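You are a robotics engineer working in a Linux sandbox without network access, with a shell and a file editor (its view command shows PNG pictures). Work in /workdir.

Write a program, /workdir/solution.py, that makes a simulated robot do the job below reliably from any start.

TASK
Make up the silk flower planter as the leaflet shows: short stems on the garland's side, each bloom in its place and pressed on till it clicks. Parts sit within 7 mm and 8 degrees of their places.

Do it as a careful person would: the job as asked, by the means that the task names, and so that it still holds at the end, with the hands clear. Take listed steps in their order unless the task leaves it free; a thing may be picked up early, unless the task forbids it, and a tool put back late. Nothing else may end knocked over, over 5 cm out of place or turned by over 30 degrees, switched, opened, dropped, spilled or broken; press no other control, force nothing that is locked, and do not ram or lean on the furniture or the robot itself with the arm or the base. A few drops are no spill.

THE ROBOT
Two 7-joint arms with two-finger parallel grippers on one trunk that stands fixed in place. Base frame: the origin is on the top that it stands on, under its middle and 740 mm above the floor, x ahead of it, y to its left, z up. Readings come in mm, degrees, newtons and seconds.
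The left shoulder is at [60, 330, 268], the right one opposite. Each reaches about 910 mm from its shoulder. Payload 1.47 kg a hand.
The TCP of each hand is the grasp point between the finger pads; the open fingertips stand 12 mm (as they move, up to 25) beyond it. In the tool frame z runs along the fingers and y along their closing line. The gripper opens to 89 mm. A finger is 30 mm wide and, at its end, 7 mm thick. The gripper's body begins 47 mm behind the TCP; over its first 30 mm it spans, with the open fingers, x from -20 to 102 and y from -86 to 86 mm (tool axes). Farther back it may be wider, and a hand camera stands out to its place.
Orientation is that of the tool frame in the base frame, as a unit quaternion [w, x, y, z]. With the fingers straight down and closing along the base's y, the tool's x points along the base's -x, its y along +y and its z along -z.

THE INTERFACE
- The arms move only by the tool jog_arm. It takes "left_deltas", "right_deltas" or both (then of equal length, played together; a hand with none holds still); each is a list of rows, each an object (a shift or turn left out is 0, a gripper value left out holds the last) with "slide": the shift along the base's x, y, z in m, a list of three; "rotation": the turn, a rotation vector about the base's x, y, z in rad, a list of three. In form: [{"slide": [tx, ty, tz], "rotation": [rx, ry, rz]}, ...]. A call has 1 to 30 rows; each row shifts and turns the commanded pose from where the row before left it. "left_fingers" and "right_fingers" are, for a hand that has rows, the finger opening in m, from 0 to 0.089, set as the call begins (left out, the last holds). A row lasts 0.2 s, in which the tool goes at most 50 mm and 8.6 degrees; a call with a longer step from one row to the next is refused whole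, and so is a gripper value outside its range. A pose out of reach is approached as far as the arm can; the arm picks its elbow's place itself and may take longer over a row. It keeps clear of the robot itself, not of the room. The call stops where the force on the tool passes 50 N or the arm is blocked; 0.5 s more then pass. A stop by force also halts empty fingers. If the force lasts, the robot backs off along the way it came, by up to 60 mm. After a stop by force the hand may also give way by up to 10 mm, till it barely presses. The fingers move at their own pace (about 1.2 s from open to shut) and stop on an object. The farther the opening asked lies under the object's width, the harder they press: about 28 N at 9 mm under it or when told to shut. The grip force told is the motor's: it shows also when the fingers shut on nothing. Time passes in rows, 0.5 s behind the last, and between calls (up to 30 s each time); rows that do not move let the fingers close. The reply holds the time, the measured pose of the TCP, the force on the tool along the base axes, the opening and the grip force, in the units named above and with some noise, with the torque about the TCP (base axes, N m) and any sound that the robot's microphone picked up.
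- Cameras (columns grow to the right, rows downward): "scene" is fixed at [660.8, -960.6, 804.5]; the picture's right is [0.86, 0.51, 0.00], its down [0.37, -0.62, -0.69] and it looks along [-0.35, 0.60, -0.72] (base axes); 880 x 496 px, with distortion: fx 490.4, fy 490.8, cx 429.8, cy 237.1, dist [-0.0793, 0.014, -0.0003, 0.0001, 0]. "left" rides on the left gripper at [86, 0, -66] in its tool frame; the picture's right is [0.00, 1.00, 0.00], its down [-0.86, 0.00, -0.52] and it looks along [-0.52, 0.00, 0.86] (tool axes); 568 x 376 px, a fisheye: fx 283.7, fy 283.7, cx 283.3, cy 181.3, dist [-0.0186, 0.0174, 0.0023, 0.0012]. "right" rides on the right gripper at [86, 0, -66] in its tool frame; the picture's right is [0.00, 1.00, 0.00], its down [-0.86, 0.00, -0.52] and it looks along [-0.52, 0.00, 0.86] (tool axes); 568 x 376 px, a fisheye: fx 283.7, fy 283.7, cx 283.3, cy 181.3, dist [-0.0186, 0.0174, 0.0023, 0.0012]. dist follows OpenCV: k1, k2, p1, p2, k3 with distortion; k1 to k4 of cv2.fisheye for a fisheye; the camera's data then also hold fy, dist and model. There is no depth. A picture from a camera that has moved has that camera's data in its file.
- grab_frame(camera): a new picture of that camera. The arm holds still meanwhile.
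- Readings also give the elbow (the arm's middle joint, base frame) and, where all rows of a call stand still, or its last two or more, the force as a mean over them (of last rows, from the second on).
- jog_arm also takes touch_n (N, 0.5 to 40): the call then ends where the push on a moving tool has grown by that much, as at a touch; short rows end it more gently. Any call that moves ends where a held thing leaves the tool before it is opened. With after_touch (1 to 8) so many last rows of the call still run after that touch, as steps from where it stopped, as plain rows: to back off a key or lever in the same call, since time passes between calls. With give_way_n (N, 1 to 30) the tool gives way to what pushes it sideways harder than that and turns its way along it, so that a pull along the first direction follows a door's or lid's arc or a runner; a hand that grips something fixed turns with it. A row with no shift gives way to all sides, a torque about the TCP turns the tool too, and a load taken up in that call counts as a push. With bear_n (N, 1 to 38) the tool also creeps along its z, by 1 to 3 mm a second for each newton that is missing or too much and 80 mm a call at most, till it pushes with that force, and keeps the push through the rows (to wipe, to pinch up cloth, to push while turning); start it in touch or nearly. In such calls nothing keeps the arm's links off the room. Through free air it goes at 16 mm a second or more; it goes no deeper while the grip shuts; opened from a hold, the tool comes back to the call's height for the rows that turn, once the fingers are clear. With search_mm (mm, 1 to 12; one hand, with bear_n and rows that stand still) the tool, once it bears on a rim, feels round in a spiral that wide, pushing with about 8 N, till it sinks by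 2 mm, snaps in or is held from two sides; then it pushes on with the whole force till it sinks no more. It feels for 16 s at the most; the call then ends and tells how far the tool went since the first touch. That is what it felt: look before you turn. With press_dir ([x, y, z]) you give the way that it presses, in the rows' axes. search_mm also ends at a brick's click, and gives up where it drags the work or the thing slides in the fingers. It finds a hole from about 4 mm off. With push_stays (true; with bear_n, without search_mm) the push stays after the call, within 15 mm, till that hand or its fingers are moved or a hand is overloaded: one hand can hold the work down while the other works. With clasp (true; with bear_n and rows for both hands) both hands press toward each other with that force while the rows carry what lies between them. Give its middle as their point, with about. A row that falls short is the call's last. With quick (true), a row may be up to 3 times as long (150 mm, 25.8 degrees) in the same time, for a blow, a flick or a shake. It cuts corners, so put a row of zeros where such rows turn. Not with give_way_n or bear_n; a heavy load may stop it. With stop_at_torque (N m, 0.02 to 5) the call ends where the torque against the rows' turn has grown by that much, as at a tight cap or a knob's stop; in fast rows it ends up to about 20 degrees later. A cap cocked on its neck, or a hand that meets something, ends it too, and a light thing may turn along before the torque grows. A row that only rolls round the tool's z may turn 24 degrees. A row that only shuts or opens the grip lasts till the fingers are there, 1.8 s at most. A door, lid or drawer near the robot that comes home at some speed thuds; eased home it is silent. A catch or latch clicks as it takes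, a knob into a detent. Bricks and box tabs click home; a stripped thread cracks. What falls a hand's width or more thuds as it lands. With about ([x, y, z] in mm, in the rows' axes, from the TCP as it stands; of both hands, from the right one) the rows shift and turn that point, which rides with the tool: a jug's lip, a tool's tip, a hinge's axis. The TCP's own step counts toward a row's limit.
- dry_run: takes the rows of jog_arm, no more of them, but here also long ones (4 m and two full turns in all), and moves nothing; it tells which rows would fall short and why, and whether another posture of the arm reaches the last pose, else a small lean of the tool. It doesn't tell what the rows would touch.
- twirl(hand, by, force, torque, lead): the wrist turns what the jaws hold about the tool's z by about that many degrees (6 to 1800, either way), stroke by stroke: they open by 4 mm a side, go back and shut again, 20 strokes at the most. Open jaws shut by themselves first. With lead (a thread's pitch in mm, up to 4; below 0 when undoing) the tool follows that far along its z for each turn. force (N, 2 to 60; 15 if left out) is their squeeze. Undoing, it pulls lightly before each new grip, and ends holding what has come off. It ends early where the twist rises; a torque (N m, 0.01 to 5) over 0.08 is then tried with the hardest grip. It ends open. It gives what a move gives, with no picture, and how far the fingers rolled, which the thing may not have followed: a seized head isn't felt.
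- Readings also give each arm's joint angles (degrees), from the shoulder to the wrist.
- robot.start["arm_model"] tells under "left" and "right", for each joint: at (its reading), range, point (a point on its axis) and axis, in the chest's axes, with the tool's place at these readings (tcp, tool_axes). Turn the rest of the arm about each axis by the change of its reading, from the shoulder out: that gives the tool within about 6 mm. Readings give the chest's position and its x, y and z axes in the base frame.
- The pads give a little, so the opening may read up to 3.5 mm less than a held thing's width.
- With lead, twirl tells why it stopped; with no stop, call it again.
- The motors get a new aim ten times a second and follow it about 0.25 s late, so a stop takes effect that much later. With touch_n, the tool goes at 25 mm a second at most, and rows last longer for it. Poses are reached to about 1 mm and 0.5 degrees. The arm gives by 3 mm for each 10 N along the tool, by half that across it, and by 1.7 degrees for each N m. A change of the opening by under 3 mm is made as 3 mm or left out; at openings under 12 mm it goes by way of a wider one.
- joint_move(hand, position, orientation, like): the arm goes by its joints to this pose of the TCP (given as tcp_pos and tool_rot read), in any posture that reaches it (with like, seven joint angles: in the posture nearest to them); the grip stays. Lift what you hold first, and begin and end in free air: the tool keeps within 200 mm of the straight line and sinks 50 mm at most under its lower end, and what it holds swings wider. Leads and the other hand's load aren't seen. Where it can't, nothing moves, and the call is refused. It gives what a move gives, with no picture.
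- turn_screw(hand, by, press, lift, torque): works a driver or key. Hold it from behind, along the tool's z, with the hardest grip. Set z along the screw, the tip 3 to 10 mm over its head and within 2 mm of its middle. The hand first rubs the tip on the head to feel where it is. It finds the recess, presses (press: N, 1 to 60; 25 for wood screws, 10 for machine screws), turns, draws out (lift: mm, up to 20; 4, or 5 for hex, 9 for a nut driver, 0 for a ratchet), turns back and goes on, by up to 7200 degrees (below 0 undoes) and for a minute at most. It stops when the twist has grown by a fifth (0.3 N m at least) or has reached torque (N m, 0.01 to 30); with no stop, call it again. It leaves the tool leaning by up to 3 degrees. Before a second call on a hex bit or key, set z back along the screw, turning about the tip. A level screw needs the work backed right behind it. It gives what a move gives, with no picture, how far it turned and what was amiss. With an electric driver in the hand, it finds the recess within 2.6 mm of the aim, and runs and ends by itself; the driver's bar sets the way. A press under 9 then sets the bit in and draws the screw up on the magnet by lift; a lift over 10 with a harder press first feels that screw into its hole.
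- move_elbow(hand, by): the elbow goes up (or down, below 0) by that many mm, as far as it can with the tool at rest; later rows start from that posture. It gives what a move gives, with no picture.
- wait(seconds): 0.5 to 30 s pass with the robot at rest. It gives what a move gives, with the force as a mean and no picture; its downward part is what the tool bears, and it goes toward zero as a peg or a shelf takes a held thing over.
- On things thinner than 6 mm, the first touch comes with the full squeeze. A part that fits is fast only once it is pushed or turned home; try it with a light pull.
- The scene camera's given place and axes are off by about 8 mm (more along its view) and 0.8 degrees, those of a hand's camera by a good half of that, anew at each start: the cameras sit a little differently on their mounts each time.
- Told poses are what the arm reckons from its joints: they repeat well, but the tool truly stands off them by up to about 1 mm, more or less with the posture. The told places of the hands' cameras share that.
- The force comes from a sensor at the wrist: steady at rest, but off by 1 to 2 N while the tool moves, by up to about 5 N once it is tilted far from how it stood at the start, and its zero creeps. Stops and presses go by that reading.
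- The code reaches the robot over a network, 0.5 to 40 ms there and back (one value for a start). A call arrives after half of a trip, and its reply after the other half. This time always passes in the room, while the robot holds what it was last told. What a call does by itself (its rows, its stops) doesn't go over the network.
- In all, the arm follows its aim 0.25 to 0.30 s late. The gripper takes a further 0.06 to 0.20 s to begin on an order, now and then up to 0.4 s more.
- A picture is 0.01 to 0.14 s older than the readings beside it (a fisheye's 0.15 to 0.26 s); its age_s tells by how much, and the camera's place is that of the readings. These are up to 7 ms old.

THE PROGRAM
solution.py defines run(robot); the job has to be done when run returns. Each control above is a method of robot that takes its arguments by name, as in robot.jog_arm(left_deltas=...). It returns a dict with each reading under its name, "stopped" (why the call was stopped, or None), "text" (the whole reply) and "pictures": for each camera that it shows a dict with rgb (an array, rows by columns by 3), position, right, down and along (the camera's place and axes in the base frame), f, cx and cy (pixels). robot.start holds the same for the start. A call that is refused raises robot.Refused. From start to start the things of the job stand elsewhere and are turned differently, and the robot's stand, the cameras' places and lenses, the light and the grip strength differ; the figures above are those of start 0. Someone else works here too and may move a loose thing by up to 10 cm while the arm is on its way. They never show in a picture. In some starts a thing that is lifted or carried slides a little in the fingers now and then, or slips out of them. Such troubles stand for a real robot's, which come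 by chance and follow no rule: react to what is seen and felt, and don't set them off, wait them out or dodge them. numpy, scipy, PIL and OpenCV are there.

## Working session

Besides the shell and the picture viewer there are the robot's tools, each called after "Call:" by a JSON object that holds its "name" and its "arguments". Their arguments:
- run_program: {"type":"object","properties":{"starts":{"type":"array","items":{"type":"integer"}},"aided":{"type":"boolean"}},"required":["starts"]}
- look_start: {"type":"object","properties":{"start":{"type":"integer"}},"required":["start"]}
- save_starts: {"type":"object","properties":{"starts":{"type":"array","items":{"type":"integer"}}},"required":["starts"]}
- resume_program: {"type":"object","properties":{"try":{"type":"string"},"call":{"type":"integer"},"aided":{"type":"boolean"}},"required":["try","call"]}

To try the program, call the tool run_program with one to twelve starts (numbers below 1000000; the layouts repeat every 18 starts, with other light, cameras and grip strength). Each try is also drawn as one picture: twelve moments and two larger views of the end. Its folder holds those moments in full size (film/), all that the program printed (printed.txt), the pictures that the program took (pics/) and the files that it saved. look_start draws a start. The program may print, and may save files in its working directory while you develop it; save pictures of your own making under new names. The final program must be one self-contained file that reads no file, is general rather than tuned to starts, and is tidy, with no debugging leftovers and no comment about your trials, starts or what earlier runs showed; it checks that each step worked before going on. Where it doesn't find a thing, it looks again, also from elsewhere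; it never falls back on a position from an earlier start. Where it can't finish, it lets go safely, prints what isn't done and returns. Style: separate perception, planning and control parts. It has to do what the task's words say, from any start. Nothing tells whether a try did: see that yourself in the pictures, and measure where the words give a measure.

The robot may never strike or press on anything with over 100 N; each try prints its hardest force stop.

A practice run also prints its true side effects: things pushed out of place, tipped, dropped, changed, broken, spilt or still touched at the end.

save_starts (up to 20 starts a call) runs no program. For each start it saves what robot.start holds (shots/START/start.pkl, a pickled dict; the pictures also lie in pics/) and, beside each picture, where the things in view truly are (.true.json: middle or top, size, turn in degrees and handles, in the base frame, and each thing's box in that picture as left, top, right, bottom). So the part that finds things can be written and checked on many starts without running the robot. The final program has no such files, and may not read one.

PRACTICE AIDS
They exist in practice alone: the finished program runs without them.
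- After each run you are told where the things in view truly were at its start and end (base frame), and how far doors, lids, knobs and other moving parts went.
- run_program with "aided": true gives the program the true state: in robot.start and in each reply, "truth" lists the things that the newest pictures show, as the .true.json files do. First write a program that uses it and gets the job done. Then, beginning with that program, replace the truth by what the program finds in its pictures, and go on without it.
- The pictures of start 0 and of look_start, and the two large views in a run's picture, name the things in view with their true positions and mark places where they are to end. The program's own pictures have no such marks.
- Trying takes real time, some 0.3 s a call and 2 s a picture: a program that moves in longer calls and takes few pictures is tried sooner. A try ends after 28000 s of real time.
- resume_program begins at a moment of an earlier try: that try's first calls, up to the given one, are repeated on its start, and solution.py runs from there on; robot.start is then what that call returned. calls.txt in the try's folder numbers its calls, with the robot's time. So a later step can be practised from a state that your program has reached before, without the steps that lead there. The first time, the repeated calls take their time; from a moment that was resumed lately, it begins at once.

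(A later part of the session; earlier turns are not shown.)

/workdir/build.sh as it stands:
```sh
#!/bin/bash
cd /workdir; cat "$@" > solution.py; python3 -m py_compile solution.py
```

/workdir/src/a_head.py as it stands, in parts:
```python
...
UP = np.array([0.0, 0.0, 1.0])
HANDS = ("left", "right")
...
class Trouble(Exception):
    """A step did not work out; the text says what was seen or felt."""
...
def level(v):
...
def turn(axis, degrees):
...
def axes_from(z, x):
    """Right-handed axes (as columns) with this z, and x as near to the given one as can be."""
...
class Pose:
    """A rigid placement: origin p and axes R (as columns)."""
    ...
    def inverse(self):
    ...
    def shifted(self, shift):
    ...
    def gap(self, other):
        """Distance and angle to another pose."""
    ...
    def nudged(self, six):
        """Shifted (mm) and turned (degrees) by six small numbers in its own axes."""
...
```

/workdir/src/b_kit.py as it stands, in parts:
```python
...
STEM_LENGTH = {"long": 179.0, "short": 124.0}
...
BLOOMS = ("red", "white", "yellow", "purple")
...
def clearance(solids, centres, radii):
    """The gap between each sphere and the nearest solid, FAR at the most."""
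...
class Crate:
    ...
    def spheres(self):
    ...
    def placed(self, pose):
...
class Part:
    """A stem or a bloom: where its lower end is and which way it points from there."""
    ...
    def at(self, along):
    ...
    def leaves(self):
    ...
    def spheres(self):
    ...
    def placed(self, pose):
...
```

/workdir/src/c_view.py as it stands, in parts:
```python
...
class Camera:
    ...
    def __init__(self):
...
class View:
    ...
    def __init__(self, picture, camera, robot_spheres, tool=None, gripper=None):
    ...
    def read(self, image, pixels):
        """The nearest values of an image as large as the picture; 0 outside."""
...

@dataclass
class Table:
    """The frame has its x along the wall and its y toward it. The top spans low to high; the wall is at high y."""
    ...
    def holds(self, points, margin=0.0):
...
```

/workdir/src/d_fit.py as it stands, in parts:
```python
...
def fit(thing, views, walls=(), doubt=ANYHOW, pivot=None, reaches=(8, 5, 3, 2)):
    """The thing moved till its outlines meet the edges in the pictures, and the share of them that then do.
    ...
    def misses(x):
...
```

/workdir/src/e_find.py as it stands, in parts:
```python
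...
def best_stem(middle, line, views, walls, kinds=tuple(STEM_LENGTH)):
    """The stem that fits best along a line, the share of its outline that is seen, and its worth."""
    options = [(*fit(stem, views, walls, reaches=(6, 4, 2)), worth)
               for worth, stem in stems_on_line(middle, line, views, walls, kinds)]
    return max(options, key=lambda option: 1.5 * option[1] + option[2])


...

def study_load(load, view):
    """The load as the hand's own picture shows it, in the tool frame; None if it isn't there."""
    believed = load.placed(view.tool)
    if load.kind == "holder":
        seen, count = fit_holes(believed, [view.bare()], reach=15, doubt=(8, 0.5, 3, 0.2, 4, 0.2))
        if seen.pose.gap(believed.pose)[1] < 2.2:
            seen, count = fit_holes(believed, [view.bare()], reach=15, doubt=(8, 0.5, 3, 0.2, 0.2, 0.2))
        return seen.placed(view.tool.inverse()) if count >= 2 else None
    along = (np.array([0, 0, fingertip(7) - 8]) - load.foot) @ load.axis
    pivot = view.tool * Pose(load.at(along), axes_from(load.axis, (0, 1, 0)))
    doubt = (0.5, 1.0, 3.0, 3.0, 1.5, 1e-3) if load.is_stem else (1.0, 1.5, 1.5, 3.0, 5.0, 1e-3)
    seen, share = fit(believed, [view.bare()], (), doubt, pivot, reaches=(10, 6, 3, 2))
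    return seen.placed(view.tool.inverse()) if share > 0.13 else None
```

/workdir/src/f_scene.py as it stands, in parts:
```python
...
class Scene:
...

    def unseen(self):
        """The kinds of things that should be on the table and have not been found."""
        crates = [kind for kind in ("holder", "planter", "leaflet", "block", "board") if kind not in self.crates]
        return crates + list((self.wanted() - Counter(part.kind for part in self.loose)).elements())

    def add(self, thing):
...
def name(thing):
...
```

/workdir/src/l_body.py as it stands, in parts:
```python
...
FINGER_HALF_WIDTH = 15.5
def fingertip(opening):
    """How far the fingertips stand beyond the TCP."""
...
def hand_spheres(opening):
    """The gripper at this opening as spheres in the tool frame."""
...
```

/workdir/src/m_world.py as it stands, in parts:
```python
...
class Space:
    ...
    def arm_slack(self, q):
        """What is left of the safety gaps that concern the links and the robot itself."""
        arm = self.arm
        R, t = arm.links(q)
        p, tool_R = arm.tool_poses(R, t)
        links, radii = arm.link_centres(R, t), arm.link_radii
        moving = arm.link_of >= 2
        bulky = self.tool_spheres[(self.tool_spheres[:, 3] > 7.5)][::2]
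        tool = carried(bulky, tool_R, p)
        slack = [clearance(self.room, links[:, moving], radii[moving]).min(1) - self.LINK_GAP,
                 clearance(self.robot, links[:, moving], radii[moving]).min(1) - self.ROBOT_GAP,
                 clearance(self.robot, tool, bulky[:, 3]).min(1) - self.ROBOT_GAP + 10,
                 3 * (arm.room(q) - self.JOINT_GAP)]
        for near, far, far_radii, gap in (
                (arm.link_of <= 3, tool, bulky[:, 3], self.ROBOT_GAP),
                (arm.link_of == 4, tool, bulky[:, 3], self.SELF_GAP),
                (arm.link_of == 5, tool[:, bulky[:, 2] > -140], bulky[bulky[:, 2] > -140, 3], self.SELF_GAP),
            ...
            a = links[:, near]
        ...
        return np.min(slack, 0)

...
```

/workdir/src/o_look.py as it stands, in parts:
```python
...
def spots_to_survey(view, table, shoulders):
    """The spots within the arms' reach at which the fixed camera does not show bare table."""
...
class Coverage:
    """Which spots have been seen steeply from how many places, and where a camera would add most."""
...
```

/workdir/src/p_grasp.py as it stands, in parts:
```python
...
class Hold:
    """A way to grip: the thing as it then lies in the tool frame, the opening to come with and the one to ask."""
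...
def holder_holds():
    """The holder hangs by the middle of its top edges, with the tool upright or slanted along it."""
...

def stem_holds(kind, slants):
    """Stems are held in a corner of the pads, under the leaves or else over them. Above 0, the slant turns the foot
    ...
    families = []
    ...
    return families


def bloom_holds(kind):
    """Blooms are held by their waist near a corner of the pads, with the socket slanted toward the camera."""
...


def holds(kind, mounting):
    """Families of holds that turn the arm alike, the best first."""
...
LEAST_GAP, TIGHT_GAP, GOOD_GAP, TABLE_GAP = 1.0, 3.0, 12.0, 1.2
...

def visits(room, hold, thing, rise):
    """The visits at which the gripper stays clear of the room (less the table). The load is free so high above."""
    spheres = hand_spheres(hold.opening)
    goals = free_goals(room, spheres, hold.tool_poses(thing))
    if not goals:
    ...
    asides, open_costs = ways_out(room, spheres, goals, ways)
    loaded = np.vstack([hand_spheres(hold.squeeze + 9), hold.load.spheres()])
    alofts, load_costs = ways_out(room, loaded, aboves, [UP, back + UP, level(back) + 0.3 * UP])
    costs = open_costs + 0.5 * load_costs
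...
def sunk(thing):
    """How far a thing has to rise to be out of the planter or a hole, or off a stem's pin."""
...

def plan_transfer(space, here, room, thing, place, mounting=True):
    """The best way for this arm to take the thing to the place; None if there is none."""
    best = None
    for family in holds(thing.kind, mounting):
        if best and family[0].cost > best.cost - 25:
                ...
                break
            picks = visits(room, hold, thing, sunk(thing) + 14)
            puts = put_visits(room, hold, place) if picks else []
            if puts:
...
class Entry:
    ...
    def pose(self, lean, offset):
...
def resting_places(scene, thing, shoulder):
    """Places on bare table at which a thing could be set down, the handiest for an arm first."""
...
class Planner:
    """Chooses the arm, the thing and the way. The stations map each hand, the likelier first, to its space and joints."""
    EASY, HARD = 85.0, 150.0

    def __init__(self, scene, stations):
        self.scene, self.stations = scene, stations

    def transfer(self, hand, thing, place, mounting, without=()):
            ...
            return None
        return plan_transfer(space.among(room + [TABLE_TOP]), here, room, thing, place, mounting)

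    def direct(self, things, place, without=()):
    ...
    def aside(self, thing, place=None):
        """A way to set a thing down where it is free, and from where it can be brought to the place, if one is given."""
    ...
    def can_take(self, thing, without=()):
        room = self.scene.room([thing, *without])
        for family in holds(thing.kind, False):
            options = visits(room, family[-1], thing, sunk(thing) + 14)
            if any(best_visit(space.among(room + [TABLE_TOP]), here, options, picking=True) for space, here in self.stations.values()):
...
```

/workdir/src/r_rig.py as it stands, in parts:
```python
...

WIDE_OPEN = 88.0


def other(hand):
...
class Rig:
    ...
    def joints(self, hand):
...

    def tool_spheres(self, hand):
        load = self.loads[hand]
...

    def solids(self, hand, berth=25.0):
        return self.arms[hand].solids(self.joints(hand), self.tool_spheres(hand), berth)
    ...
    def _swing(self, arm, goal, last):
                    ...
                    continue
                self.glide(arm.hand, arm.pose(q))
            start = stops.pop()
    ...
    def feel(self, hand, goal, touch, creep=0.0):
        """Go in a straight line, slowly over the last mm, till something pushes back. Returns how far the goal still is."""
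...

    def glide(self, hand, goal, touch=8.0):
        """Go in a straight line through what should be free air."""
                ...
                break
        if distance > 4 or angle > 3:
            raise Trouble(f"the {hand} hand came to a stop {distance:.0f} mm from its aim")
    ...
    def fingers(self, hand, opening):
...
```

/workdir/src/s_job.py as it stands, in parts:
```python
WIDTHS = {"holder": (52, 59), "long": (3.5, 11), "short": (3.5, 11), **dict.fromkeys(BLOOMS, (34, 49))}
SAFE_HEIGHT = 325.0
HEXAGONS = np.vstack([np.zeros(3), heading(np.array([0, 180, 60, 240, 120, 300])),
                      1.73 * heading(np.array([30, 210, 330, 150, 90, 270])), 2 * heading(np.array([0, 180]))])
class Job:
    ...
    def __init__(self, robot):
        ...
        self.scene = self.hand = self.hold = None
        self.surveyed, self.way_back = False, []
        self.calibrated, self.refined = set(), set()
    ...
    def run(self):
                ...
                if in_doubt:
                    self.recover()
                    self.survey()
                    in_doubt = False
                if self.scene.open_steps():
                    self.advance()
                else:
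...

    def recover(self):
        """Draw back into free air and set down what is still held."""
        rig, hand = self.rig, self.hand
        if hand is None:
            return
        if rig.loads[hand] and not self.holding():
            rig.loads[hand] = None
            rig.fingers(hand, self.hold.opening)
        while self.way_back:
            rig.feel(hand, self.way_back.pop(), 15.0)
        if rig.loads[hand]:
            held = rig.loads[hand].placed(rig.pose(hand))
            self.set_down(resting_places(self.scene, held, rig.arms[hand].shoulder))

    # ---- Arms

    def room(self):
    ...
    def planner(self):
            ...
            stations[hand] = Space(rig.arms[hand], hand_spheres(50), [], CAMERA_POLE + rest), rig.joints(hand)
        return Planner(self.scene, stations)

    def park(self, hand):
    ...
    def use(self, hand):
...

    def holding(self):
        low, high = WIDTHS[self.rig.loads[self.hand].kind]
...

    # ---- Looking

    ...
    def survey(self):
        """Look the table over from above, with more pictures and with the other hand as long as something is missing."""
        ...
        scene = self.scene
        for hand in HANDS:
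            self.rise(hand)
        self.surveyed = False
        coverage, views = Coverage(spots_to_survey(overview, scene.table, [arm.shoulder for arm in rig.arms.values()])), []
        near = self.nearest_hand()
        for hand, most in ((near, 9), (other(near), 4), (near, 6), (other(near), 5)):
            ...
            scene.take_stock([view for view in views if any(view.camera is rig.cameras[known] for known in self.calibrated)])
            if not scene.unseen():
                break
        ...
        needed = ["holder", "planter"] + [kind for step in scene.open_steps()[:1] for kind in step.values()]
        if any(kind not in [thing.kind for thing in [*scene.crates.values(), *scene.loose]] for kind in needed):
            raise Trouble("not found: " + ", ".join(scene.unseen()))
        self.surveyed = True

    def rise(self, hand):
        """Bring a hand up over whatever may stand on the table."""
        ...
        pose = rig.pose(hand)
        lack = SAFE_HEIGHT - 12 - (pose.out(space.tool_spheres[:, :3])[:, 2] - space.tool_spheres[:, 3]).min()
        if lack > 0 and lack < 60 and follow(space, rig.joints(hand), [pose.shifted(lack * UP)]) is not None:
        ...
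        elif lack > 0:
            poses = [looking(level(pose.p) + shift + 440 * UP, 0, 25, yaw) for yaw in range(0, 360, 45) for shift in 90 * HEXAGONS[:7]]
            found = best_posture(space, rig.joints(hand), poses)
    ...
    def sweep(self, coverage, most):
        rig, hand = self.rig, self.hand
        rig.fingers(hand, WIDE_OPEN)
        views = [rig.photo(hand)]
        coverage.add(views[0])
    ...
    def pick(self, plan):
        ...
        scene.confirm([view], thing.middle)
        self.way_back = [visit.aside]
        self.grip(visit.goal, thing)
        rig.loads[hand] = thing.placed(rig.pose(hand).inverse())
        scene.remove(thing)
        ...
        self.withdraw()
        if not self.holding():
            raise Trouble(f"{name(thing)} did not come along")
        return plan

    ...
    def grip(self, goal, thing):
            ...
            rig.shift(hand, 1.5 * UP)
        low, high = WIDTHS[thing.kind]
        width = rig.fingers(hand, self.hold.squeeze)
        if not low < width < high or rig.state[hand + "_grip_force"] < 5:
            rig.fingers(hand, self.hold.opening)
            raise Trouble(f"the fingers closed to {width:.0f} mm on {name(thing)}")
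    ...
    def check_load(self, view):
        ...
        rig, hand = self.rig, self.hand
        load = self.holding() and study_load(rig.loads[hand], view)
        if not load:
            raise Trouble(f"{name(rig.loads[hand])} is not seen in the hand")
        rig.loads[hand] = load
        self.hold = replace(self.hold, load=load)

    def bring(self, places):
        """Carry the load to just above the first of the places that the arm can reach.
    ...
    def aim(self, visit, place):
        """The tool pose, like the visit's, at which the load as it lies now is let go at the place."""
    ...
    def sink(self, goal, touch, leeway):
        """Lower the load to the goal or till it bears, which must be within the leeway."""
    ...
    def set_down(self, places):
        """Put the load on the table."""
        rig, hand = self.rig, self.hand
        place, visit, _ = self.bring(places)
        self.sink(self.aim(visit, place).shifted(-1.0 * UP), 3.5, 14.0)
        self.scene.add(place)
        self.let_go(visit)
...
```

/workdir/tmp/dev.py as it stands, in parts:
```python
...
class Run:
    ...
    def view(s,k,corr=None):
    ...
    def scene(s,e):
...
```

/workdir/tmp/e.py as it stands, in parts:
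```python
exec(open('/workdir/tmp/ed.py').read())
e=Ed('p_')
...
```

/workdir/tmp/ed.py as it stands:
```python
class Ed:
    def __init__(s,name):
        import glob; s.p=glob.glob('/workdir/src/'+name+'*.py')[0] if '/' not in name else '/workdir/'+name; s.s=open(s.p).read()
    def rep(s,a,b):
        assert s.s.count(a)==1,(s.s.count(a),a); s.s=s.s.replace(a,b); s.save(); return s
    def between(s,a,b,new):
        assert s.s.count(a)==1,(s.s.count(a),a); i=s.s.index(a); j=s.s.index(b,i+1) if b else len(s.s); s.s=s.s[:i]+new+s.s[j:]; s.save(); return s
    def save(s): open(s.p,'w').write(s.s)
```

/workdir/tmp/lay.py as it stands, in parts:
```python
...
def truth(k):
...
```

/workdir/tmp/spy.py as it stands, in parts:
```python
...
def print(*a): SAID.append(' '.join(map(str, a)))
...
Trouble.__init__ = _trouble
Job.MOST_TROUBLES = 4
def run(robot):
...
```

```bash
cd /workdir && grep -B4 "left the tool\|thud" runs/0[12]*_start*/log.txt | grep -v "stock\|restudy\|^--" | grep "picked\|left the tool\|thud\|PLAN" | grep -v TROUBLE | sed 's/runs.//; s/.log.txt//' | cut -c1-200; cat src/o_look.py
```

```text
018_start9-[279  432s c 40] PLAN right long [300.1  42.1   8.5] -> [ 237.4 -398.2  114.8] mount True cost 25+13+10 open 26
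018_start9:[294  458s c 42]    jog 4 [302.7  43.2 129.9] F [ 0.2 -0.3  0. ] w 0.0 7.5  ['heard: thud']
018_start9:[297  460s c 42]    joint_move stopped (right hand): the held thing left the tool; the commanded pose is now the measured one []
020_start4-[113  169s c 19] PLAN left long [339.2 489.2  14.5] -> [403.2 301.5 114.5] mount True cost 12+35+8 open 26
020_start4:[133  210s c 21]    jog 4 [335.4 484.  119.8] F [-0.3  0.4 -0.1] w 0.0 22.8 stopped in row 4 (left hand): the held thing left the tool; the comman 
020_start6-[169  276s c 29] picked right long [ 570.2 -194.1    9.3] -> [ 407.4 -294.4  113.7] mount True cost 25+29+10 open 26 w 6.0
020_start6:[170  278s c 29]    joint_move stopped (right hand): the held thing left the tool; the commanded pose is now the measured one ['heard: thud']
020_start6:[401  634s c 76]    jog 8 [252.7  62.3  48.4] F [-0.5 -0.3 -0.3] w 0.0 19.8 stopped in row 5 (right hand): the held thing left the tool; the comma 
020_start6-[459  724s c 87] picked right short [290.3  80.9  10.5] -> [ 356.8 -285.8   87. ] mount True cost 13+13+41 open 26 w 8.0
020_start6:[460  725s c 87]    joint_move stopped (right hand): the held thing left the tool; the commanded pose is now the measured one ['heard: thud']
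020_start9-[239  354s c 31] PLAN right short [ 202.  -151.5   64.9] -> [ 318.1 -295.6   87. ] mount True cost 70+6+6 open 26
020_start9:[253  376s c 32]    jog 3 [ 213.8 -138.2  154.7] F [ 0.4 -0.3 -0.8] w 0.0 23.1 stopped in row 3 (right hand): the held thing left the tool; the comma 
HAND_EYE = Pose((86, 0, -66), axes_from((-0.517, 0, 0.856), (0, 1, 0)))


def looking(target, distance, slant, yaw, aim=(0.0, 0.0)):
    """The tool pose whose camera looks at the target toward this yaw, slanted from straight down.

    The target then shows so many degrees to the right of the picture's middle, and so many away from the fingers."""
    along = heading(yaw) * np.sin(np.radians(slant)) - UP * np.cos(np.radians(slant))
    sight = Pose(target - distance * along, axes_from(along, heading(yaw + 90)))
    return sight * Pose(R=turn((1, 0, 0), aim[1]) @ turn((0, 1, 0), aim[0])).inverse() * HAND_EYE.inverse()


def viewpoints(target, distance, slant, yaw, side, taken=()):
    """Tool poses for a close picture from one side (-1, 0 or 1) of a yaw, and what each costs.

    They keep away from the places of cameras already taken."""
    poses, costs = [], []
    for swing, steeper, farther in itertools.product((0, -15, 15, -35, 35, -60, 60, -100, 100, 180), (0, 14, -12, 30), (0, 45, 100)):
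        pose = looking(target, distance + farther, slant - steeper, yaw + 32 * side + swing, (-12 * side, 9))
        apart = min((angle_between((pose * HAND_EYE).p - target, eye - target) for eye in taken), default=90)
        if slant - steeper >= 0 and apart > 14:
            poses.append(pose)
            costs.append(0.7 * abs(swing) + abs(steeper) + 0.35 * farther + 4 * max(28 - apart, 0))
    return poses, costs


def best_posture(space, here, poses, costs=None, gap=TRAVEL_GAP):
    """The easiest free posture for one of the poses, as (index, joints); None if there is none."""
    costs = np.zeros(len(poses)) if costs is None else np.asarray(costs, float)
    gaps = space.tool_gap(np.array([pose.p for pose in poses]), np.array([pose.R for pose in poses]))
    free = [k for k in np.argsort(costs, kind="stable") if gaps[k] > gap]
    for first in range(0, len(free), 24):
        batch = np.array(free[first:first + 24])
        index, q, slack = postures(space, [poses[k] for k in batch], max(8, 96 // len(batch)), here)
        if len(q):
            best = np.argmin(costs[batch[index]] + strain(q) + 0.3 * effort(q, here) - np.minimum(slack, 15))
            return batch[index[best]], q[best]
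    return None


def parking(space, here, work):
    """A posture close by in which the arm is drawn back from the work, a solid."""
    q = RANDOM.uniform([here[0] - 130, -50, 0, 50, 0, 25, here[6]], [here[0] + 130, 10, 0, 130, 0, 100, here[6]], (400, 7))
    q = q[space.slack(q, TRAVEL_GAP) > 15]
    R, t = space.arm.links(q)
    p, tool_R = space.arm.tool_poses(R, t)
    centres = np.concatenate([space.arm.link_centres(R, t), carried(space.tool_spheres[::12], tool_R, p)], 1)
    intrusion = np.maximum(150 - work.distance(centres), 0).mean(1)
    ranked = q[np.argsort(intrusion + 0.15 * effort(q, here) + 0.3 * strain(q))]
    if not len(ranked):
        raise Trouble(f"the {space.arm.hand} arm finds no place to wait")
    direct = (goal for goal in ranked[:60] if space.slack(np.linspace(here, goal, 40)[8:], TRAVEL_GAP).min() > 0)
    return next(direct, ranked[0])


def spots_to_survey(view, table, shoulders):
    """The spots within the arms' reach at which the fixed camera does not show bare table."""
    spots = table.points(35.0).reshape(-1, 3)
    reach = cdist(spots, level(shoulders)).min(1)
    spots = spots[(reach < 800) & (reach > 70) & (spots[:, 0] > -40) & (table.wall().distance(spots) > 70)]
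    bare = cv2.erode((view.classes == TABLE).astype(np.uint8), np.ones((21, 21)))
    return spots[view.read(bare, view.pixels(spots)) == 0]


class Coverage:
    """Which spots have been seen steeply from how many places, and where a camera would add most."""

    def __init__(self, spots):
        self.spots, self.eyes, self.counts, self.wanted = spots, [], np.zeros(len(spots)), 4
        eyes = np.unique(np.round(level(spots) / 130), axis=0) * 130 + 425 * UP
        self.poses = [looking(eye, 0, 18, yaw) for eye in eyes for yaw in range(0, 360, 45)]

    def _seen(self, view, eye):
        return view.read(~view.hidden, view.pixels(self.spots, eye)) & (angle_between(eye.p - self.spots, UP) < 50)

    def add(self, view):
        self.counts += self._seen(view, view.pose)
        self.eyes.append(view.pose.p)

    def next_posture(self, space, here, sample):
        """The posture for the most useful next picture, if one is worth taking; the sample is any picture of that hand."""
        lack = np.maximum(self.wanted - self.counts, 0)
        eyes = [pose * HAND_EYE for pose in self.poses]
        gains = np.array([(cdist([eye.p], self.eyes).min() > 120) * lack[self._seen(sample, eye)].sum() for eye in eyes])
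        useful = np.flatnonzero(gains > 18)
        found = len(useful) and best_posture(space, here, [self.poses[k] for k in useful], -200 * gains[useful] / gains.max())
        return found[1] if found else None
```

```bash
cd /workdir && grep -h -E "picked \w+ short" runs/0[12]*_start*/log.txt | grep -E "cost [6-9][0-9]|cost 1[0-9][0-9]" | cut -c1-150;  grep -E "restudy short" runs/0[12]*_start*/log.txt | grep -E "lean [0-9]\.[0-9]/" | cut -c1-40; python3 - <<'E'
exec(open('/workdir/tmp/dev.py').read()); exec(open('/workdir/tmp/lay.py').read().split("if __name")[0])
for k in range(18):
    print(k,[(t['name'][:5],t['tilt'],round(t['centre'][2])) for t in truth(k) if t['name'].endswith(' stem')])
E
awk -F'[][ ]+' '($2>=239 && $2<=254)' runs/020_start9/log.txt | cut -c1-170
```

```text
[364  563s c 59] picked right short [ 178.9 -125.4   66.2] -> [ 324.4 -397.6   86.9] mount True cost 70+4+14 open 26 w 5.9
[526  820s c 92] picked right short [143.  -89.5  66.1] -> [ 238.4 -182.6   87.2] mount True cost 70+3+5 open 26 w 6.0
[309  467s c 44] picked right short [111.9 -66.5  65.6] -> [ 318.  -295.3   87. ] mount True cost 70+3+8 open 26 w 6.0
[350  524s c 49] picked right short [ 201.8 -152.4   66. ] -> [ 285.7 -373.1   87. ] mount True cost 70+4+7 open 26 w 6.0
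runs/018_start0/log.txt:[356  548s c 58]
runs/018_start1/log.txt:[518  805s c 91]
runs/020_start9/log.txt:[246  364s c 31]
runs/020_start9/log.txt:[301  450s c 43]
runs/020_start9/log.txt:[342  509s c 48]
0 [('short', 78, 12), ('long ', 83, 11), ('short', 0, 66), ('long ', 83, 11), ('short', 78, 12), ('long ', 83, 11)]
1 [('short', 78, 12), ('long ', 83, 11), ('short', 0, 66), ('long ', 83, 11), ('short', 78, 12), ('long ', 86, 14)]
2 [('short', 78, 12), ('long ', 0, 94), ('short', 78, 12), ('long ', 86, 8), ('short', 78, 12), ('long ', 83, 11)]
3 [('short', 78, 12), ('long ', 86, 8), ('short', 78, 12), ('long ', 83, 11), ('short', 78, 12), ('long ', 83, 11)]
4 [('short', 78, 12), ('long ', 83, 11), ('short', 78, 12), ('long ', 83, 11), ('short', 78, 12), ('long ', 86, 8)]
5 [('short', 78, 12), ('long ', 83, 11), ('short', 78, 12), ('long ', 83, 11), ('short', 78, 12), ('long ', 0, 94)]
6 [('short', 78, 12), ('long ', 83, 11), ('short', 78, 12), ('long ', 86, 8), ('short', 78, 12), ('long ', 83, 11)]
7 [('short', 78, 12), ('long ', 83, 11), ('short', 78, 12), ('long ', 83, 11), ('short', 78, 12), ('long ', 83, 11)]
8 [('short', 78, 12), ('long ', 83, 11), ('short', 78, 12), ('long ', 86, 8), ('short', 78, 12), ('long ', 83, 11)]
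9 [('short', 0, 66), ('long ', 83, 11), ('short', 78, 12), ('long ', 86, 8), ('short', 0, 66), ('long ', 91, 11)]
10 [('short', 78, 12), ('long ', 0, 94), ('short', 83, 9), ('long ', 86, 8), ('short', 78, 12), ('long ', 83, 11)]
11 [('short', 78, 12), ('long ', 83, 11), ('short', 78, 12), ('long ', 83, 11), ('short', 0, 66), ('long ', 83, 11)]
12 [('short', 78, 12), ('long ', 0, 94), ('short', 78, 12), ('long ', 86, 8), ('short', 78, 12), ('long ', 93, 13)]
13 [('short', 83, 9), ('long ', 69, 39), ('short', 78, 12), ('long ', 86, 8), ('short', 78, 12), ('long ', 86, 8)]
14 [('short', 83, 9), ('long ', 86, 8), ('short', 83, 9), ('long ', 83, 11), ('short', 83, 9), ('long ', 83, 11)]
15 [('short', 78, 12), ('long ', 83, 11), ('short', 83, 9), ('long ', 86, 8), ('short', 78, 12), ('long ', 83, 11)]
16 [('short', 78, 12), ('long ', 86, 14), ('short', 83, 9), ('long ', 0, 94), ('short', 78, 12), ('long ', 83, 11)]
17 [('short', 78, 12), ('long ', 83, 11), ('short', 78, 12), ('long ', 83, 11), ('short', 78, 12), ('long ', 83, 11)]
[239  354s c 27] stem stands 1 err mid [3.7 1.5 0.6] foot [4.4 1.4 0.6] tip [3.  1.7 0.6] lean 1.4/1
[239  354s c 31] PLAN right short [ 202.  -151.5   64.9] -> [ 318.1 -295.6   87. ] mount True cost 70+6+6 open 26
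[246  364s c 31] restudy short moved [ 0.2 -0.5  0.9] err mid [-2.9  2.  -0.2] foot [-2.9  1.8 -0.2] tip [-2.9  2.2 -0.2] lean 0.2/0
[251  372s c 32]    jog 9 [ 214.4 -137.9  107.8] F [ 0.4  0.  -0.5] w 26.0 0.0  
[252  374s c 32]    jog 1 [ 214.4 -137.9  107.8] F [ 0.5  0.2 -0.4] w 6.0 26.8  
[253  376s c 32]    jog 3 [ 213.8 -138.2  154.7] F [ 0.4 -0.3 -0.8] w 0.0 23.1 stopped in row 3 (right hand): the held thing left the tool; the comma 
[253  376s c 32] TROUBLE the right arm was stopped: stopped in row 3 (right hand): the held thing left the tool; the commanded pose is now the measured one ['pick', 'with
```

```bash
cd /workdir && rm -rf src_bak3 && cp -r src src_bak3 && cat > tmp/e1.py <<'E'
exec(open('/workdir/tmp/ed.py').read())
p=Ed('p_')
p.between('def stem_holds(','def bloom_holds(','''def stem_holds(stem, mounting):
    """Stems are held in a corner of the pads, under the leaves or else over them. Above 0, the slant turns the foot
    toward the camera. The bite is how far the corner reaches past the stem. A standing stem turns its leaves aside."""
    slants = (45, 55, 36, 65) if mounting else (90, -90, 70, -115, 45, -135)
    spans = {52: 0, 108: 70} if stem.kind == "short" else {76: 0, 64: 8, 90: 12, 103: 25, 48: 40, 163: 70}
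    families, pads = [], hand_spheres(8)
    for top, slant in itertools.product(spans, slants):
        axis, inward = turn((0, 1, 0), slant) @ -UP, np.sign(slant) * turn((0, 1, 0), slant)[:, 0]
        corner = np.array([-FINGER_HALF_WIDTH * np.sign(inward[0] + 1e-9 * slant), 0, fingertip(7)])
        families.append([])
        for bite, opening in itertools.product((10, 8, 6, 4.5, 3.3, 2.4), (26, 17)):
            along = top - min(bite * abs(axis[2] / axis[0]), 14) if abs(slant) <= 90 else top - 22
            load = Part(stem.kind, corner + bite * inward - along * axis, axis)
            cost = spans[top] + 10 * slants.index(slant) + 200 / bite - 20 + 1.5 * (26 - opening)
            if stem.lean < 45 or clearance([load.leaves()], pads[:, :3], pads[:, 3]).min() > -3.5:
                families[-1].append(Hold(load, opening, 0, cost))
    return [family for family in families if family]


''')
p.between('def holds(kind','@dataclass\nclass Visit','''def holds(thing, mounting):
    """Families of holds that turn the arm alike, the best first."""
    if thing.kind == "holder":
        families = holder_holds()
    else:
        families = stem_holds(thing, mounting) if thing.is_stem else bloom_holds(thing.kind)
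    return sorted((sorted(family, key=lambda hold: hold.cost) for family in families), key=lambda family: family[0].cost)


''')
p.rep('for family in holds(thing.kind, mounting):','for family in holds(thing, mounting):')
p.rep('for family in holds(thing.kind, False):','for family in holds(thing, False):')
p.rep('''    loaded = np.vstack([hand_spheres(hold.squeeze + 9), hold.load.spheres()])
''','''    load, at_rest = hold.load.spheres(), thing.spheres()
    load[:, 3] -= np.maximum(TIGHT_GAP - clearance(room, at_rest[:, :3], at_rest[:, 3]), 0) * (thing.kind in STEM_LENGTH)
    loaded = np.vstack([hand_spheres(hold.squeeze + 9), load])
''')
p.rep('''def visits(room, hold, thing, rise):
    """The visits at which the gripper stays clear of the room (less the table). The load is free so high above."""''','''def visits(room, hold, thing, rise):
    """The visits at which the gripper stays clear of the room (less the table). The load is free so high above.

    A stem may graze what it lies against."""''')
p.rep('''def plan_transfer(space, here, room, thing, place, mounting=True):
    """The best way for this arm to take the thing to the place; None if there is none."""''','''def wary(visit, misses):
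    """The visit, at a higher cost if grips like its own have failed."""
    alike = sum(np.all(np.array(visit.goal.gap(miss)) < (7, 20)) for miss in misses)
    return replace(visit, cost=visit.cost + 45 * alike)


def plan_transfer(space, here, room, thing, place, mounting, misses):
    """The best way for this arm to take the thing to the place; None if there is none."""''')
p.rep('picks = visits(room, hold, thing, sunk(thing) + 14)\n            puts','picks = [wary(visit, misses) for visit in visits(room, hold, thing, sunk(thing) + 14)]\n            puts')
p.rep('here, room, thing, place, mounting)\n','here, room, thing, place, mounting, self.misses)\n')
p.rep('''    """Chooses the arm, the thing and the way. The stations map each hand, the likelier first, to its space and joints."""''','''    """Chooses the arm, the thing and the way. The stations map each hand, the likelier first, to its space and joints;
    the misses are the tool poses of grips that have failed."""''')
p.rep('''    def __init__(self, scene, stations):
        self.scene, self.stations = scene, stations
''','''    def __init__(self, scene, stations, misses):
        self.scene, self.stations, self.misses = scene, stations, misses
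''')
p.rep('options = visits(room, family[-1], thing, sunk(thing) + 14)','options = [visit for hold in family[-3:] for visit in visits(room, hold, thing, sunk(thing) + 14)]')

e=Ed('e_')
e.rep('''    return max(options, key=lambda option: 1.5 * option[1] + option[2])
''','''    stem, share, worth = max(options, key=lambda option: 1.5 * option[1] + option[2])
    return stem.placed(Pose(max(2.8 - stem.foot[2], 0) * UP)), share, worth
''')
e.between('    along = (np.array([0, 0, fingertip(7) - 8])',None,'''    along = (np.array([0, 0, fingertip(7) - 8]) - load.foot) @ load.axis
    pivot, bare = view.tool * Pose(load.at(along), axes_from(load.axis, (0, 1, 0))), [view.bare()]
    doubt = (0.5, 1.0, 3.0, 3.0, 1.5, 1e-3) if load.is_stem else (1.0, 1.5, 1.5, 3.0, 5.0, 1e-3)
    starts = [pivot.nudged([0, 0, slide, twist, 0, 0]) for slide, twist in SLIPS]
    fits = [fit(believed.placed(start * pivot.inverse()), bare, (), doubt, start, reaches=(10, 6, 3, 2)) for start in starts]
    seen, share = max(fits, key=lambda found: found[1])
    if share < max(fits[0][1] + 0.14, 0.66):
        seen, share = fits[0]
    return seen.placed(view.tool.inverse()) if share > 0.13 else None
''')
e.rep('def study_load(','''# How a part may have slid along itself (mm) or turned between the pads (degrees); the first is none.
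SLIPS = [(0, 0)] + [(0, twist) for twist in (-8, 8, -16, 16, -24, 24)] + [(slide, 0) for slide in (-6, 6, -12, 12)]


def study_load(''')

m=Ed('m_')
m.rep('bulky = self.tool_spheres[(self.tool_spheres[:, 3] > 7.5)][::2]','bulky = self.tool_spheres[self.tool_spheres[:, 3] > 7.5]')
r=Ed('r_')
r.rep('berth=25.0','berth=35.0')
r.rep('self.glide(arm.hand, arm.pose(q))','self.glide(arm.hand, arm.pose(q), leeway=16.0)')
r.rep('def glide(self, hand, goal, touch=8.0):','def glide(self, hand, goal, touch=8.0, leeway=4.0):')
r.rep('if distance > 4 or angle > 3:','if distance > leeway or angle > 0.75 * leeway:')
E
python3 tmp/e1.py; grep -n "def bare" -A14 src/c_view.py; grep -n "def presence" -A16 src/d_fit.py; grep -n "^class View" -A62 src/c_view.py | head -90
```

```text
81:    def bare(self):
82-        """The same picture for what is at the fingers, where nothing but the gripper can be in the way."""
83-        view = copy.copy(self)
84-        view.robot_spheres = self.gripper
85-        view.renew()
86-        return view
87-
88-    def _bent(self, angle):
89-        """The distance from the picture's middle, in focal lengths, of rays at this angle to the camera's axis."""
90-        k = self.lens
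91-        if self.fisheye:
92-            return angle * np.polyval([k[3], k[2], k[1], k[0], 1], np.minimum(angle, 1.4) ** 2)
93-        slope = np.tan(np.minimum(angle, 1.3))
94-        return slope * np.polyval([k[4], k[1], k[0], 1], np.minimum(slope, 1.5) ** 2)
95-
261:def presence(thing, views, walls):
262-    """From -1 where the views show that a thing is not there to 1 where they show its colour; 0 where they don't tell."""
263-    against = TABLE if isinstance(thing, Crate) else BACKGROUND
264-    yes, no = votes(shown(views, thing.probes(), walls, grow=2), COLOURS[thing.kind], against)
265-    return (yes.sum() - no.sum()) / (yes.sum() + no.sum() + 6)
266-
267-
48:class View:
49-    """One picture with its camera and the spheres that stand for the robot and its load, which are blanked out.
50-
51-    A hand's picture also has the pose of its tool and the spheres of its gripper."""
52-
53-    def __init__(self, picture, camera, robot_spheres, tool=None, gripper=None):
54-        self.rgb = np.asarray(picture["rgb"], np.float32)
55-        self.size = np.array(self.rgb.shape[1::-1])
56-        self.focal = np.array([picture["f"], picture.get("fy", picture["f"])])
57-        self.centre = np.array([picture["cx"], picture["cy"]])
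58-        self.lens = np.array([*picture.get("dist", ()), 0, 0, 0, 0, 0], float)
59-        self.fisheye = picture.get("model") == "fisheye"
60-        axes = np.column_stack([picture["right"], picture["down"], picture["along"]])
61-        self.told = Pose(picture["position"], Rotation.from_matrix(axes).as_matrix())
62-        if tool is not None:
63-            camera.mount = tool.into(self.told.p) if camera.mount is None else camera.mount
64-            self.told = Pose(tool.out(camera.mount), self.told.R)
65-        self.camera, self.robot_spheres, self.tool, self.gripper = camera, robot_spheres, tool, gripper
66-        smooth = cv2.GaussianBlur(self.rgb, (0, 0), 0.7)
67-        self.tint, self.ground_tint = tints(smooth), tints(cv2.morphologyEx(smooth, cv2.MORPH_CLOSE, np.ones((9, 9))))
68-        self.renew()
69-
70-    def renew(self):
71-        """Take in what is now known about the camera."""
72-        self.pose = self.told.nudged(self.camera.correction)
73-        self.hidden = self.covered(self.robot_spheres) | (self.rgb.max(-1) < 3)
74-        if len(self.camera.table_tints) < 7:
75-            self.camera.table_tints.append(table_tint(self.tint[~self.hidden][::9]))
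76-        usual = np.percentile(self.camera.table_tints, 60, axis=0)
77-        near_robot = cv2.dilate(self.hidden.astype(np.uint8), np.ones((41, 41))) > 0
78-        classes = [colour_classes(tint - usual.astype(np.float32), near_robot) for tint in (self.tint, self.ground_tint)]
79-        self.classes = with_stems(*classes, self.tint - self.ground_tint) * ~self.hidden
80-
81-    def bare(self):
82-        """The same picture for what is at the fingers, where nothing but the gripper can be in the way."""
83-        view = copy.copy(self)
84-        view.robot_spheres = self.gripper
85-        view.renew()
86-        return view
87-
88-    def _bent(self, angle):
89-        """The distance from the picture's middle, in focal lengths, of rays at this angle to the camera's axis."""
90-        k = self.lens
91-        if self.fisheye:
92-            return angle * np.polyval([k[3], k[2], k[1], k[0], 1], np.minimum(angle, 1.4) ** 2)
93-        slope = np.tan(np.minimum(angle, 1.3))
94-        return slope * np.polyval([k[4], k[1], k[0], 1], np.minimum(slope, 1.5) ** 2)
95-
96-    def pixels(self, points, pose=None):
97-        local = (pose or self.pose).into(points)
98-        aside = np.maximum(np.hypot(local[..., 0], local[..., 1]), 1e-9)
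99-        scale = self._bent(np.arctan2(aside, local[..., 2])) / aside
100-        return local[..., :2] * scale[..., None] * self.focal + self.centre
101-
102-    def on_level(self, pixels, height, pose=None):
103-        """Where the rays of these pixels meet a level plane."""
104-        pose = pose or self.pose
105-        flat = (np.asarray(pixels, float) - self.centre) / self.focal
106-        angles = np.linspace(0, 1.3, 400)
107-        angle = np.interp(norm(flat), self._bent(angles), angles)[..., None]
108-        rays = np.concatenate([unit(flat) * np.sin(angle), np.cos(angle)], -1) @ pose.R.T
109-        return pose.p + rays * ((height - pose.p[2]) / np.minimum(rays[..., 2], -1e-3))[..., None]
110-
```

```bash
cd /workdir && cat > tmp/e1.py <<'E'
exec(open('/workdir/tmp/ed.py').read())
f=Ed('f_')
f.rep('''    def unseen(self):
        """The kinds of things that should be on the table and have not been found."""
        crates = [kind for kind in ("holder", "planter", "leaflet", "block", "board") if kind not in self.crates]
        return crates + list((self.wanted() - Counter(part.kind for part in self.loose)).elements())
''','''    def unseen(self, held=()):
        """The kinds of things that should be on the table, unless they are held, and have not been found."""
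        wanted = Counter(["holder", "planter", "leaflet", "block", "board"]) + self.wanted()
        return list((wanted - Counter(thing.kind for thing in [*self.crates.values(), *self.loose, *held])).elements())
''')
o=Ed('o_')
o.rep('def __init__(self, spots):','def __init__(self, spots, height):').rep('* 130 + 425 * UP','* 130 + height * UP')
r=Ed('r_')
r.rep('WIDE_OPEN = 88.0\n','WIDE_OPEN = 88.0\nWIDTHS = {"holder": (52, 59), "long": (3.5, 11), "short": (3.5, 11), **dict.fromkeys(BLOOMS, (34, 49))}\n')
r.rep('''    def tool_spheres(self, hand):''','''    def grips(self, hand, kind):
        """Whether the fingers press on something as wide as a thing of this kind."""
        low, high = WIDTHS[kind]
        return low < self.opening(hand) < high and self.state[hand + "_grip_force"] > 5

    def held(self):
        """The loads by hand, as they now lie in the room."""
        return {hand: load.placed(self.pose(hand)) for hand, load in self.loads.items() if load}

    def tool_spheres(self, hand):''')
s=Ed('s_')
s.rep('WIDTHS = {"holder": (52, 59), "long": (3.5, 11), "short": (3.5, 11), **dict.fromkeys(BLOOMS, (34, 49))}\n','')
s.rep('self.surveyed, self.way_back = False, []','self.surveyed, self.way_back, self.misses = False, [], []')
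s.rep('''                    self.recover()
                    self.survey()
                    in_doubt = False
''','''                    self.recover()
                    self.survey()
                    self.put_loads_aside()
                    in_doubt = False
''')
s.rep('''            self.recover()
            if self.scene and self.hand:
                self.park(self.hand)
''','''            self.recover()
            self.put_loads_aside()
            if self.hand:
                self.park(self.hand)
''')
s.between('    def recover(self):','    # ---- Arms','''    def recover(self):
        """Open fingers that have lost their load, and draw back into free air."""
        rig = self.rig
        for hand, load in rig.held().items():
            if not rig.grips(hand, load.kind):
                rig.loads[hand] = None
                rig.fingers(hand, self.hold.opening)
        while self.way_back:
            rig.feel(self.hand, self.way_back.pop(), 15.0)

    def put_loads_aside(self):
        for hand, load in self.rig.held().items():
            self.use(hand)
            self.set_down(resting_places(self.scene, load, self.rig.arms[hand].shoulder))

''')
s.rep('return Planner(self.scene, stations)','return Planner(self.scene, stations, self.misses)')
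s.between('    def holding(self):','    # ---- Looking','')
s.rep('''        for hand in HANDS:
            self.rise(hand)
        self.surveyed = False
        coverage, views = Coverage(spots_to_survey(overview, scene.table, [arm.shoulder for arm in rig.arms.values()])), []
''','''        held = list(rig.held().values())
        height = SURVEY_HEIGHT + 70 * len(held)
        for hand in HANDS:
            self.rise(hand, height + 15)
        self.surveyed, views = False, []
        coverage = Coverage(spots_to_survey(overview, scene.table, [arm.shoulder for arm in rig.arms.values()]), height)
''')
s.rep('if not scene.unseen():','if not scene.unseen(held):')
s.rep('''*scene.loose]] for kind in needed):
            raise Trouble("not found: " + ", ".join(scene.unseen()))''','''*scene.loose, *held]] for kind in needed):
            raise Trouble("not found: " + ", ".join(scene.unseen(held)))''')
s.rep('def rise(self, hand):','def rise(self, hand, height):').rep('+ shift + 440 * UP','+ shift + height * UP')
s.rep('SAFE_HEIGHT = 325.0\n','SAFE_HEIGHT, SURVEY_HEIGHT = 313.0, 425.0\n').rep('SAFE_HEIGHT - 12 - (','SAFE_HEIGHT - (')
s.rep('''        rig.fingers(hand, WIDE_OPEN)
''','''        if not rig.loads[hand]:
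            rig.fingers(hand, WIDE_OPEN)
''')
s.rep('''        self.way_back = [visit.aside]
        self.grip(''','''        self.way_back = [visit.aside]
        self.misses.append(visit.goal)
        self.grip(''')
s.rep('''        if not self.holding():
            raise Trouble(f"{name(thing)} did not come along")
''','''        if not rig.grips(hand, thing.kind):
            raise Trouble(f"{name(thing)} did not come along")
        self.misses.pop()
''')
s.rep('''        low, high = WIDTHS[thing.kind]
        width = rig.fingers(hand, self.hold.squeeze)
        if not low < width < high or rig.state[hand + "_grip_force"] < 5:
''','''        width = rig.fingers(hand, self.hold.squeeze)
        if not rig.grips(hand, thing.kind):
''')
s.rep('''        load = self.holding() and study_load(rig.loads[hand], view)
        if not load:
            raise Trouble(f"{name(rig.loads[hand])} is not seen in the hand")
        rig.loads[hand] = load
        self.hold = replace(self.hold, load=load)
''','''        if not rig.grips(hand, rig.loads[hand].kind):
            raise Trouble(f"{name(rig.loads[hand])} is no longer in the hand")
        rig.loads[hand] = study_load(rig.loads[hand], view) or rig.loads[hand]
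        self.hold = replace(self.hold, load=rig.loads[hand])
''')
s.rep('''        """Put the load on the table."""
        rig, hand = self.rig, self.hand
        place, visit, _ = self.bring(places)
        self.sink(self.aim(visit, place).shifted(-1.0 * UP), 3.5, 14.0)
''','''        """Put the load on the table. One that meets it early, as it lies askew in the fingers, is pressed level."""
        place, visit, _ = self.bring(places)
        goal = self.aim(visit, place).shifted(-1.0 * UP)
        if self.rig.feel(self.hand, goal, 3.5, creep=8) > 8:
            self.rig.feel(self.hand, goal, 8.0, creep=8)
''')
E
python3 tmp/e1.py; sed -i 's/Job.MOST_TROUBLES = 4/Job.MOST_TROUBLES = 7/' tmp/spy.py; grep -B14 -A2 snap runs/020_start13/log.txt | sed -n 1,36p | cut -c1-150; (python3 tmp/p2.py 0 1 2 3 4 5 6 7 8 > tmp/p2a.txt 2>&1 &  python3 tmp/p2.py 9 10 11 12 13 14 15 16 17 > tmp/p2b.txt 2>&1; wait; cat tmp/p2a.txt tmp/p2b.txt)
```

```text
[447  673s c 65] load dfoot [-0.1  0.3 -0.4] dang 1.7 | err mid [-1.1 -0.9 -0.3] foot [-2.2 -1.4 -0.3] tip [-0.  -0.5 -0.3] lean 9.4/9
[447  673s c 65] stem 5 err mid [ 2.3  4.  -1.1] foot [ 2.7  4.4 -1.1] tip [ 2.   3.7 -1.1] lean 0.3/0
[451  679s c 65] load dfoot [-0.1  0.  -0.1] dang 0.4 | err mid [-1.2 -0.   0. ] foot [-0.8  0.2  0. ] tip [-1.6 -0.3  0. ] lean 0.8/1
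[451  679s c 65] stem 5 err mid [ 2.4  4.  -0.3] foot [ 2.3  4.1 -0.3] tip [ 2.4  4.  -0.3] lean 0.1/0
[452  680s c 65]    jog 1 [ 462.6 -362.7  243.1] F [-0.1  0.3  0.1] w 42.9 27.2  
[453  682s c 65]    jog 9 [ 463.3 -363.   231.1] F [ 0.  -0.2 -0.1] w 42.9 27.4  
[454  683s c 65]    jog 1 [ 463.5 -363.1  230.7] F [-0.2  0.   1.3] w 42.9 26.9  
[455  684s c 65]    jog 1 [ 463.9 -363.2  230.4] F [ 0.2 -0.3  4. ] w 42.9 27.4  
[456  685s c 65]    jog 1 [ 463.5 -362.8  230.2] F [ 0.2 -0.5  6.1] w 42.9 27.0  
[457  686s c 65]    jog 1 [ 463.7 -363.5  230.1] F [-0.1 -0.2  8.2] w 42.9 27.1  
[458  686s c 65]    jog 1 [ 463.8 -363.   230. ] F [ 0.  -0.4 10.1] w 42.9 27.0  
[459  687s c 65]    jog 1 [ 463.4 -363.1  229.9] F [-0.1 -0.3 12.1] w 42.9 28.4  
[460  688s c 65]    jog 1 [ 463.2 -363.2  229.8] F [-0.1 -0.1 14.1] w 42.9 27.4  
[461  688s c 65]    jog 1 [ 464.4 -362.8  229.7] F [-0.4  0.  16.2] w 42.9 27.7  
[462  689s c 65]    jog 1 [ 463.3 -363.6  229. ] F [-0.2 -0.9 16.7] w 42.9 27.1  ['heard: snap']
[463  690s c 65]    jog 1 [ 462.8 -364.2  229.3] F [ 0.5 -0.5  1.6] w 42.9 26.8  
[465  694s c 66] PLAN right white [ 342.7 -415.8   27.2] -> [ 392.3 -299.3  221.2] mount True cost 0+7+4 open 62
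--
[488  726s c 67] load dfoot [ 0.  -0.4 -0.4] dang 0.8 | err mid [0.3 0.  0.5] foot [1.1 0.1 0.5] tip [-0.5 -0.   0.5] lean 8.3/9
[488  726s c 67] stem 3 err mid [ 4.1 -1.5 -0.3] foot [ 4.2 -1.4 -0.3] tip [ 3.9 -1.7 -0.3] lean 0.1/0
[492  732s c 68] load dfoot [ 0.1  0.2 -0.3] dang 0.5 | err mid [-0.2 -0.6  0.5] foot [ 0.2 -0.7  0.5] tip [-0.5 -0.4  0.5] lean 0.9/1
[492  732s c 68] stem 3 err mid [ 4.  -1.8 -0.5] foot [ 4.3 -1.7 -0.5] tip [ 3.6 -1.8 -0.5] lean 0.2/0
[493  733s c 68]    jog 1 [ 402.9 -300.2  242.7] F [ 0.2 -0.2 -0.3] w 44.1 23.1  
[494  736s c 68]    jog 9 [ 403.2 -299.7  232.1] F [ 0.2  0.1 -0.1] w 44.1 23.1  
[495  736s c 68]    jog 1 [ 403.5 -299.6  231.9] F [ 0.2 -0.1  2.1] w 44.1 22.9  
[496  737s c 68]    jog 1 [ 403.2 -299.8  231.6] F [0.4 0.  4.9] w 44.1 23.3  
[497  738s c 68]    jog 1 [ 404.2 -299.5  231.6] F [0.3 0.2 7.3] w 44.1 22.7  
[498  739s c 68]    jog 1 [ 403.5 -299.1  231.4] F [ 0.3 -0.2  9.3] w 44.1 22.7  
[499  739s c 68]    jog 1 [ 403.4 -299.4  231.3] F [ 0.2 -0.1 11.3] w 44.1 22.6  
[500  740s c 68]    jog 1 [ 403.5 -299.8  231. ] F [ 0.1 -0.1 13.6] w 44.1 22.5  
[501  741s c 68]    jog 1 [ 403.9 -300.1  230.9] F [-0.1 -0.1 15.5] w 44.1 22.7  
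[502  742s c 68]    jog 1 [ 403.8 -299.7  230.8] F [ 0.1 -0.1 18.1] w 44.1 22.6  
[503  742s c 68]    jog 1 [ 403.4 -299.2  229.9] F [-0.3  0.2 18.7] w 44.1 23.3  ['heard: snap']
[504  743s c 68]    jog 1 [ 403.5 -298.3  230.6] F [ 0.3 -0.4  1.1] w 44.1 23.2  
[506  748s c 68] PLAN right red [ 580.  -314.4   26.4] -> [ 333.9 -240.9  221.1] mount True cost 0+6+6 open 62
--
0 h27 l39 l45 l*93 s89 s108 s*85 r18 w17 r17 y23 p108 y*90 39s
1 h46 l56 l62 l*85 s57 s67 s88 r29 w23 r16 y66 p140(19,12,109) y33 39s
2 h27 l31 l49 STAGE-l206(137,61,8) l44 s54 s67 s95 r17 w19 r18 y24 p78 y143(12,7,124) 27s
3 h25 l37 l57 STAGE-l65 l*60 s74 s82 s97 r19 w22 r20 y23 p78 y*95 59s
4 h25 l46 l51 l52 s65 s61 s123(30,18,75) r19 w20 r17 y23 p79 y*90 21s
5 h24 l28 l99 l*46 s45 s78 s83 r15 w11 r62 y24 p78 y*89 45s
6 h54 l35 l68 l54 s51 STAGE-s*60 s68 s*105 r16 w12 r18 y69 p74 y26 38s
7 h28 l74 l37 l43 s49 s71 s*73 r22 w31 r20 y25 p78 y*84 28s
8 h41 l37 l78 l37 s62 s58 s*120(35,31,54) r24 w42 r21 y69 p77 y31 22s
9 h36 l38 l77 l39 s85 s90 STAGE-s*48 s81 r17 w19 r21 y69 p60 y21 28s
10 h24 l31 l36 l117(44,63,10) s50 s84 s71 r20 w15 r18 y21 p80 y*85 21s
11 h25 l49 l84 l70 s92 s96 s*129(35,39,55) r12 w12 r40 y74 p79 y31 41s
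12 h25 l31 l59 l49 s47 s102 STAGE-s37 s73 r15 w16 r15 y21 p80 y*94 28s
13 h24 l50 l52 l140(94,37,9) s84 s88 s80 r19 w13 r18 y66 p77 y30 30s
14 h26 l39 l74 STAGE-l*82 l72 s80 s99 s130(94,25,11) r17 w30 r21 y19 p66 y64 55s
15 h23 l69 l53 l93 s50 s74 s152(94,37,21) r20 w20 r33 y21 p97 y*81 29s
16 h24 l30 l65 STAGE-s48 l29 s71 s55 s75 r15 w19 r20 y23 p86 y*86 21s
17 h24 l72 l56 l42 s50 s64 s187(30,34,123) r20 w19 r17 y22 p103 y*77 25s
```

```bash
cd /workdir && sed -i "s/self.hold.load/self.hold.load/" src/s_job.py && ./build.sh src/*.py tmp/spy.py && python3 -c "import solution"
```

```text
(no output)
```

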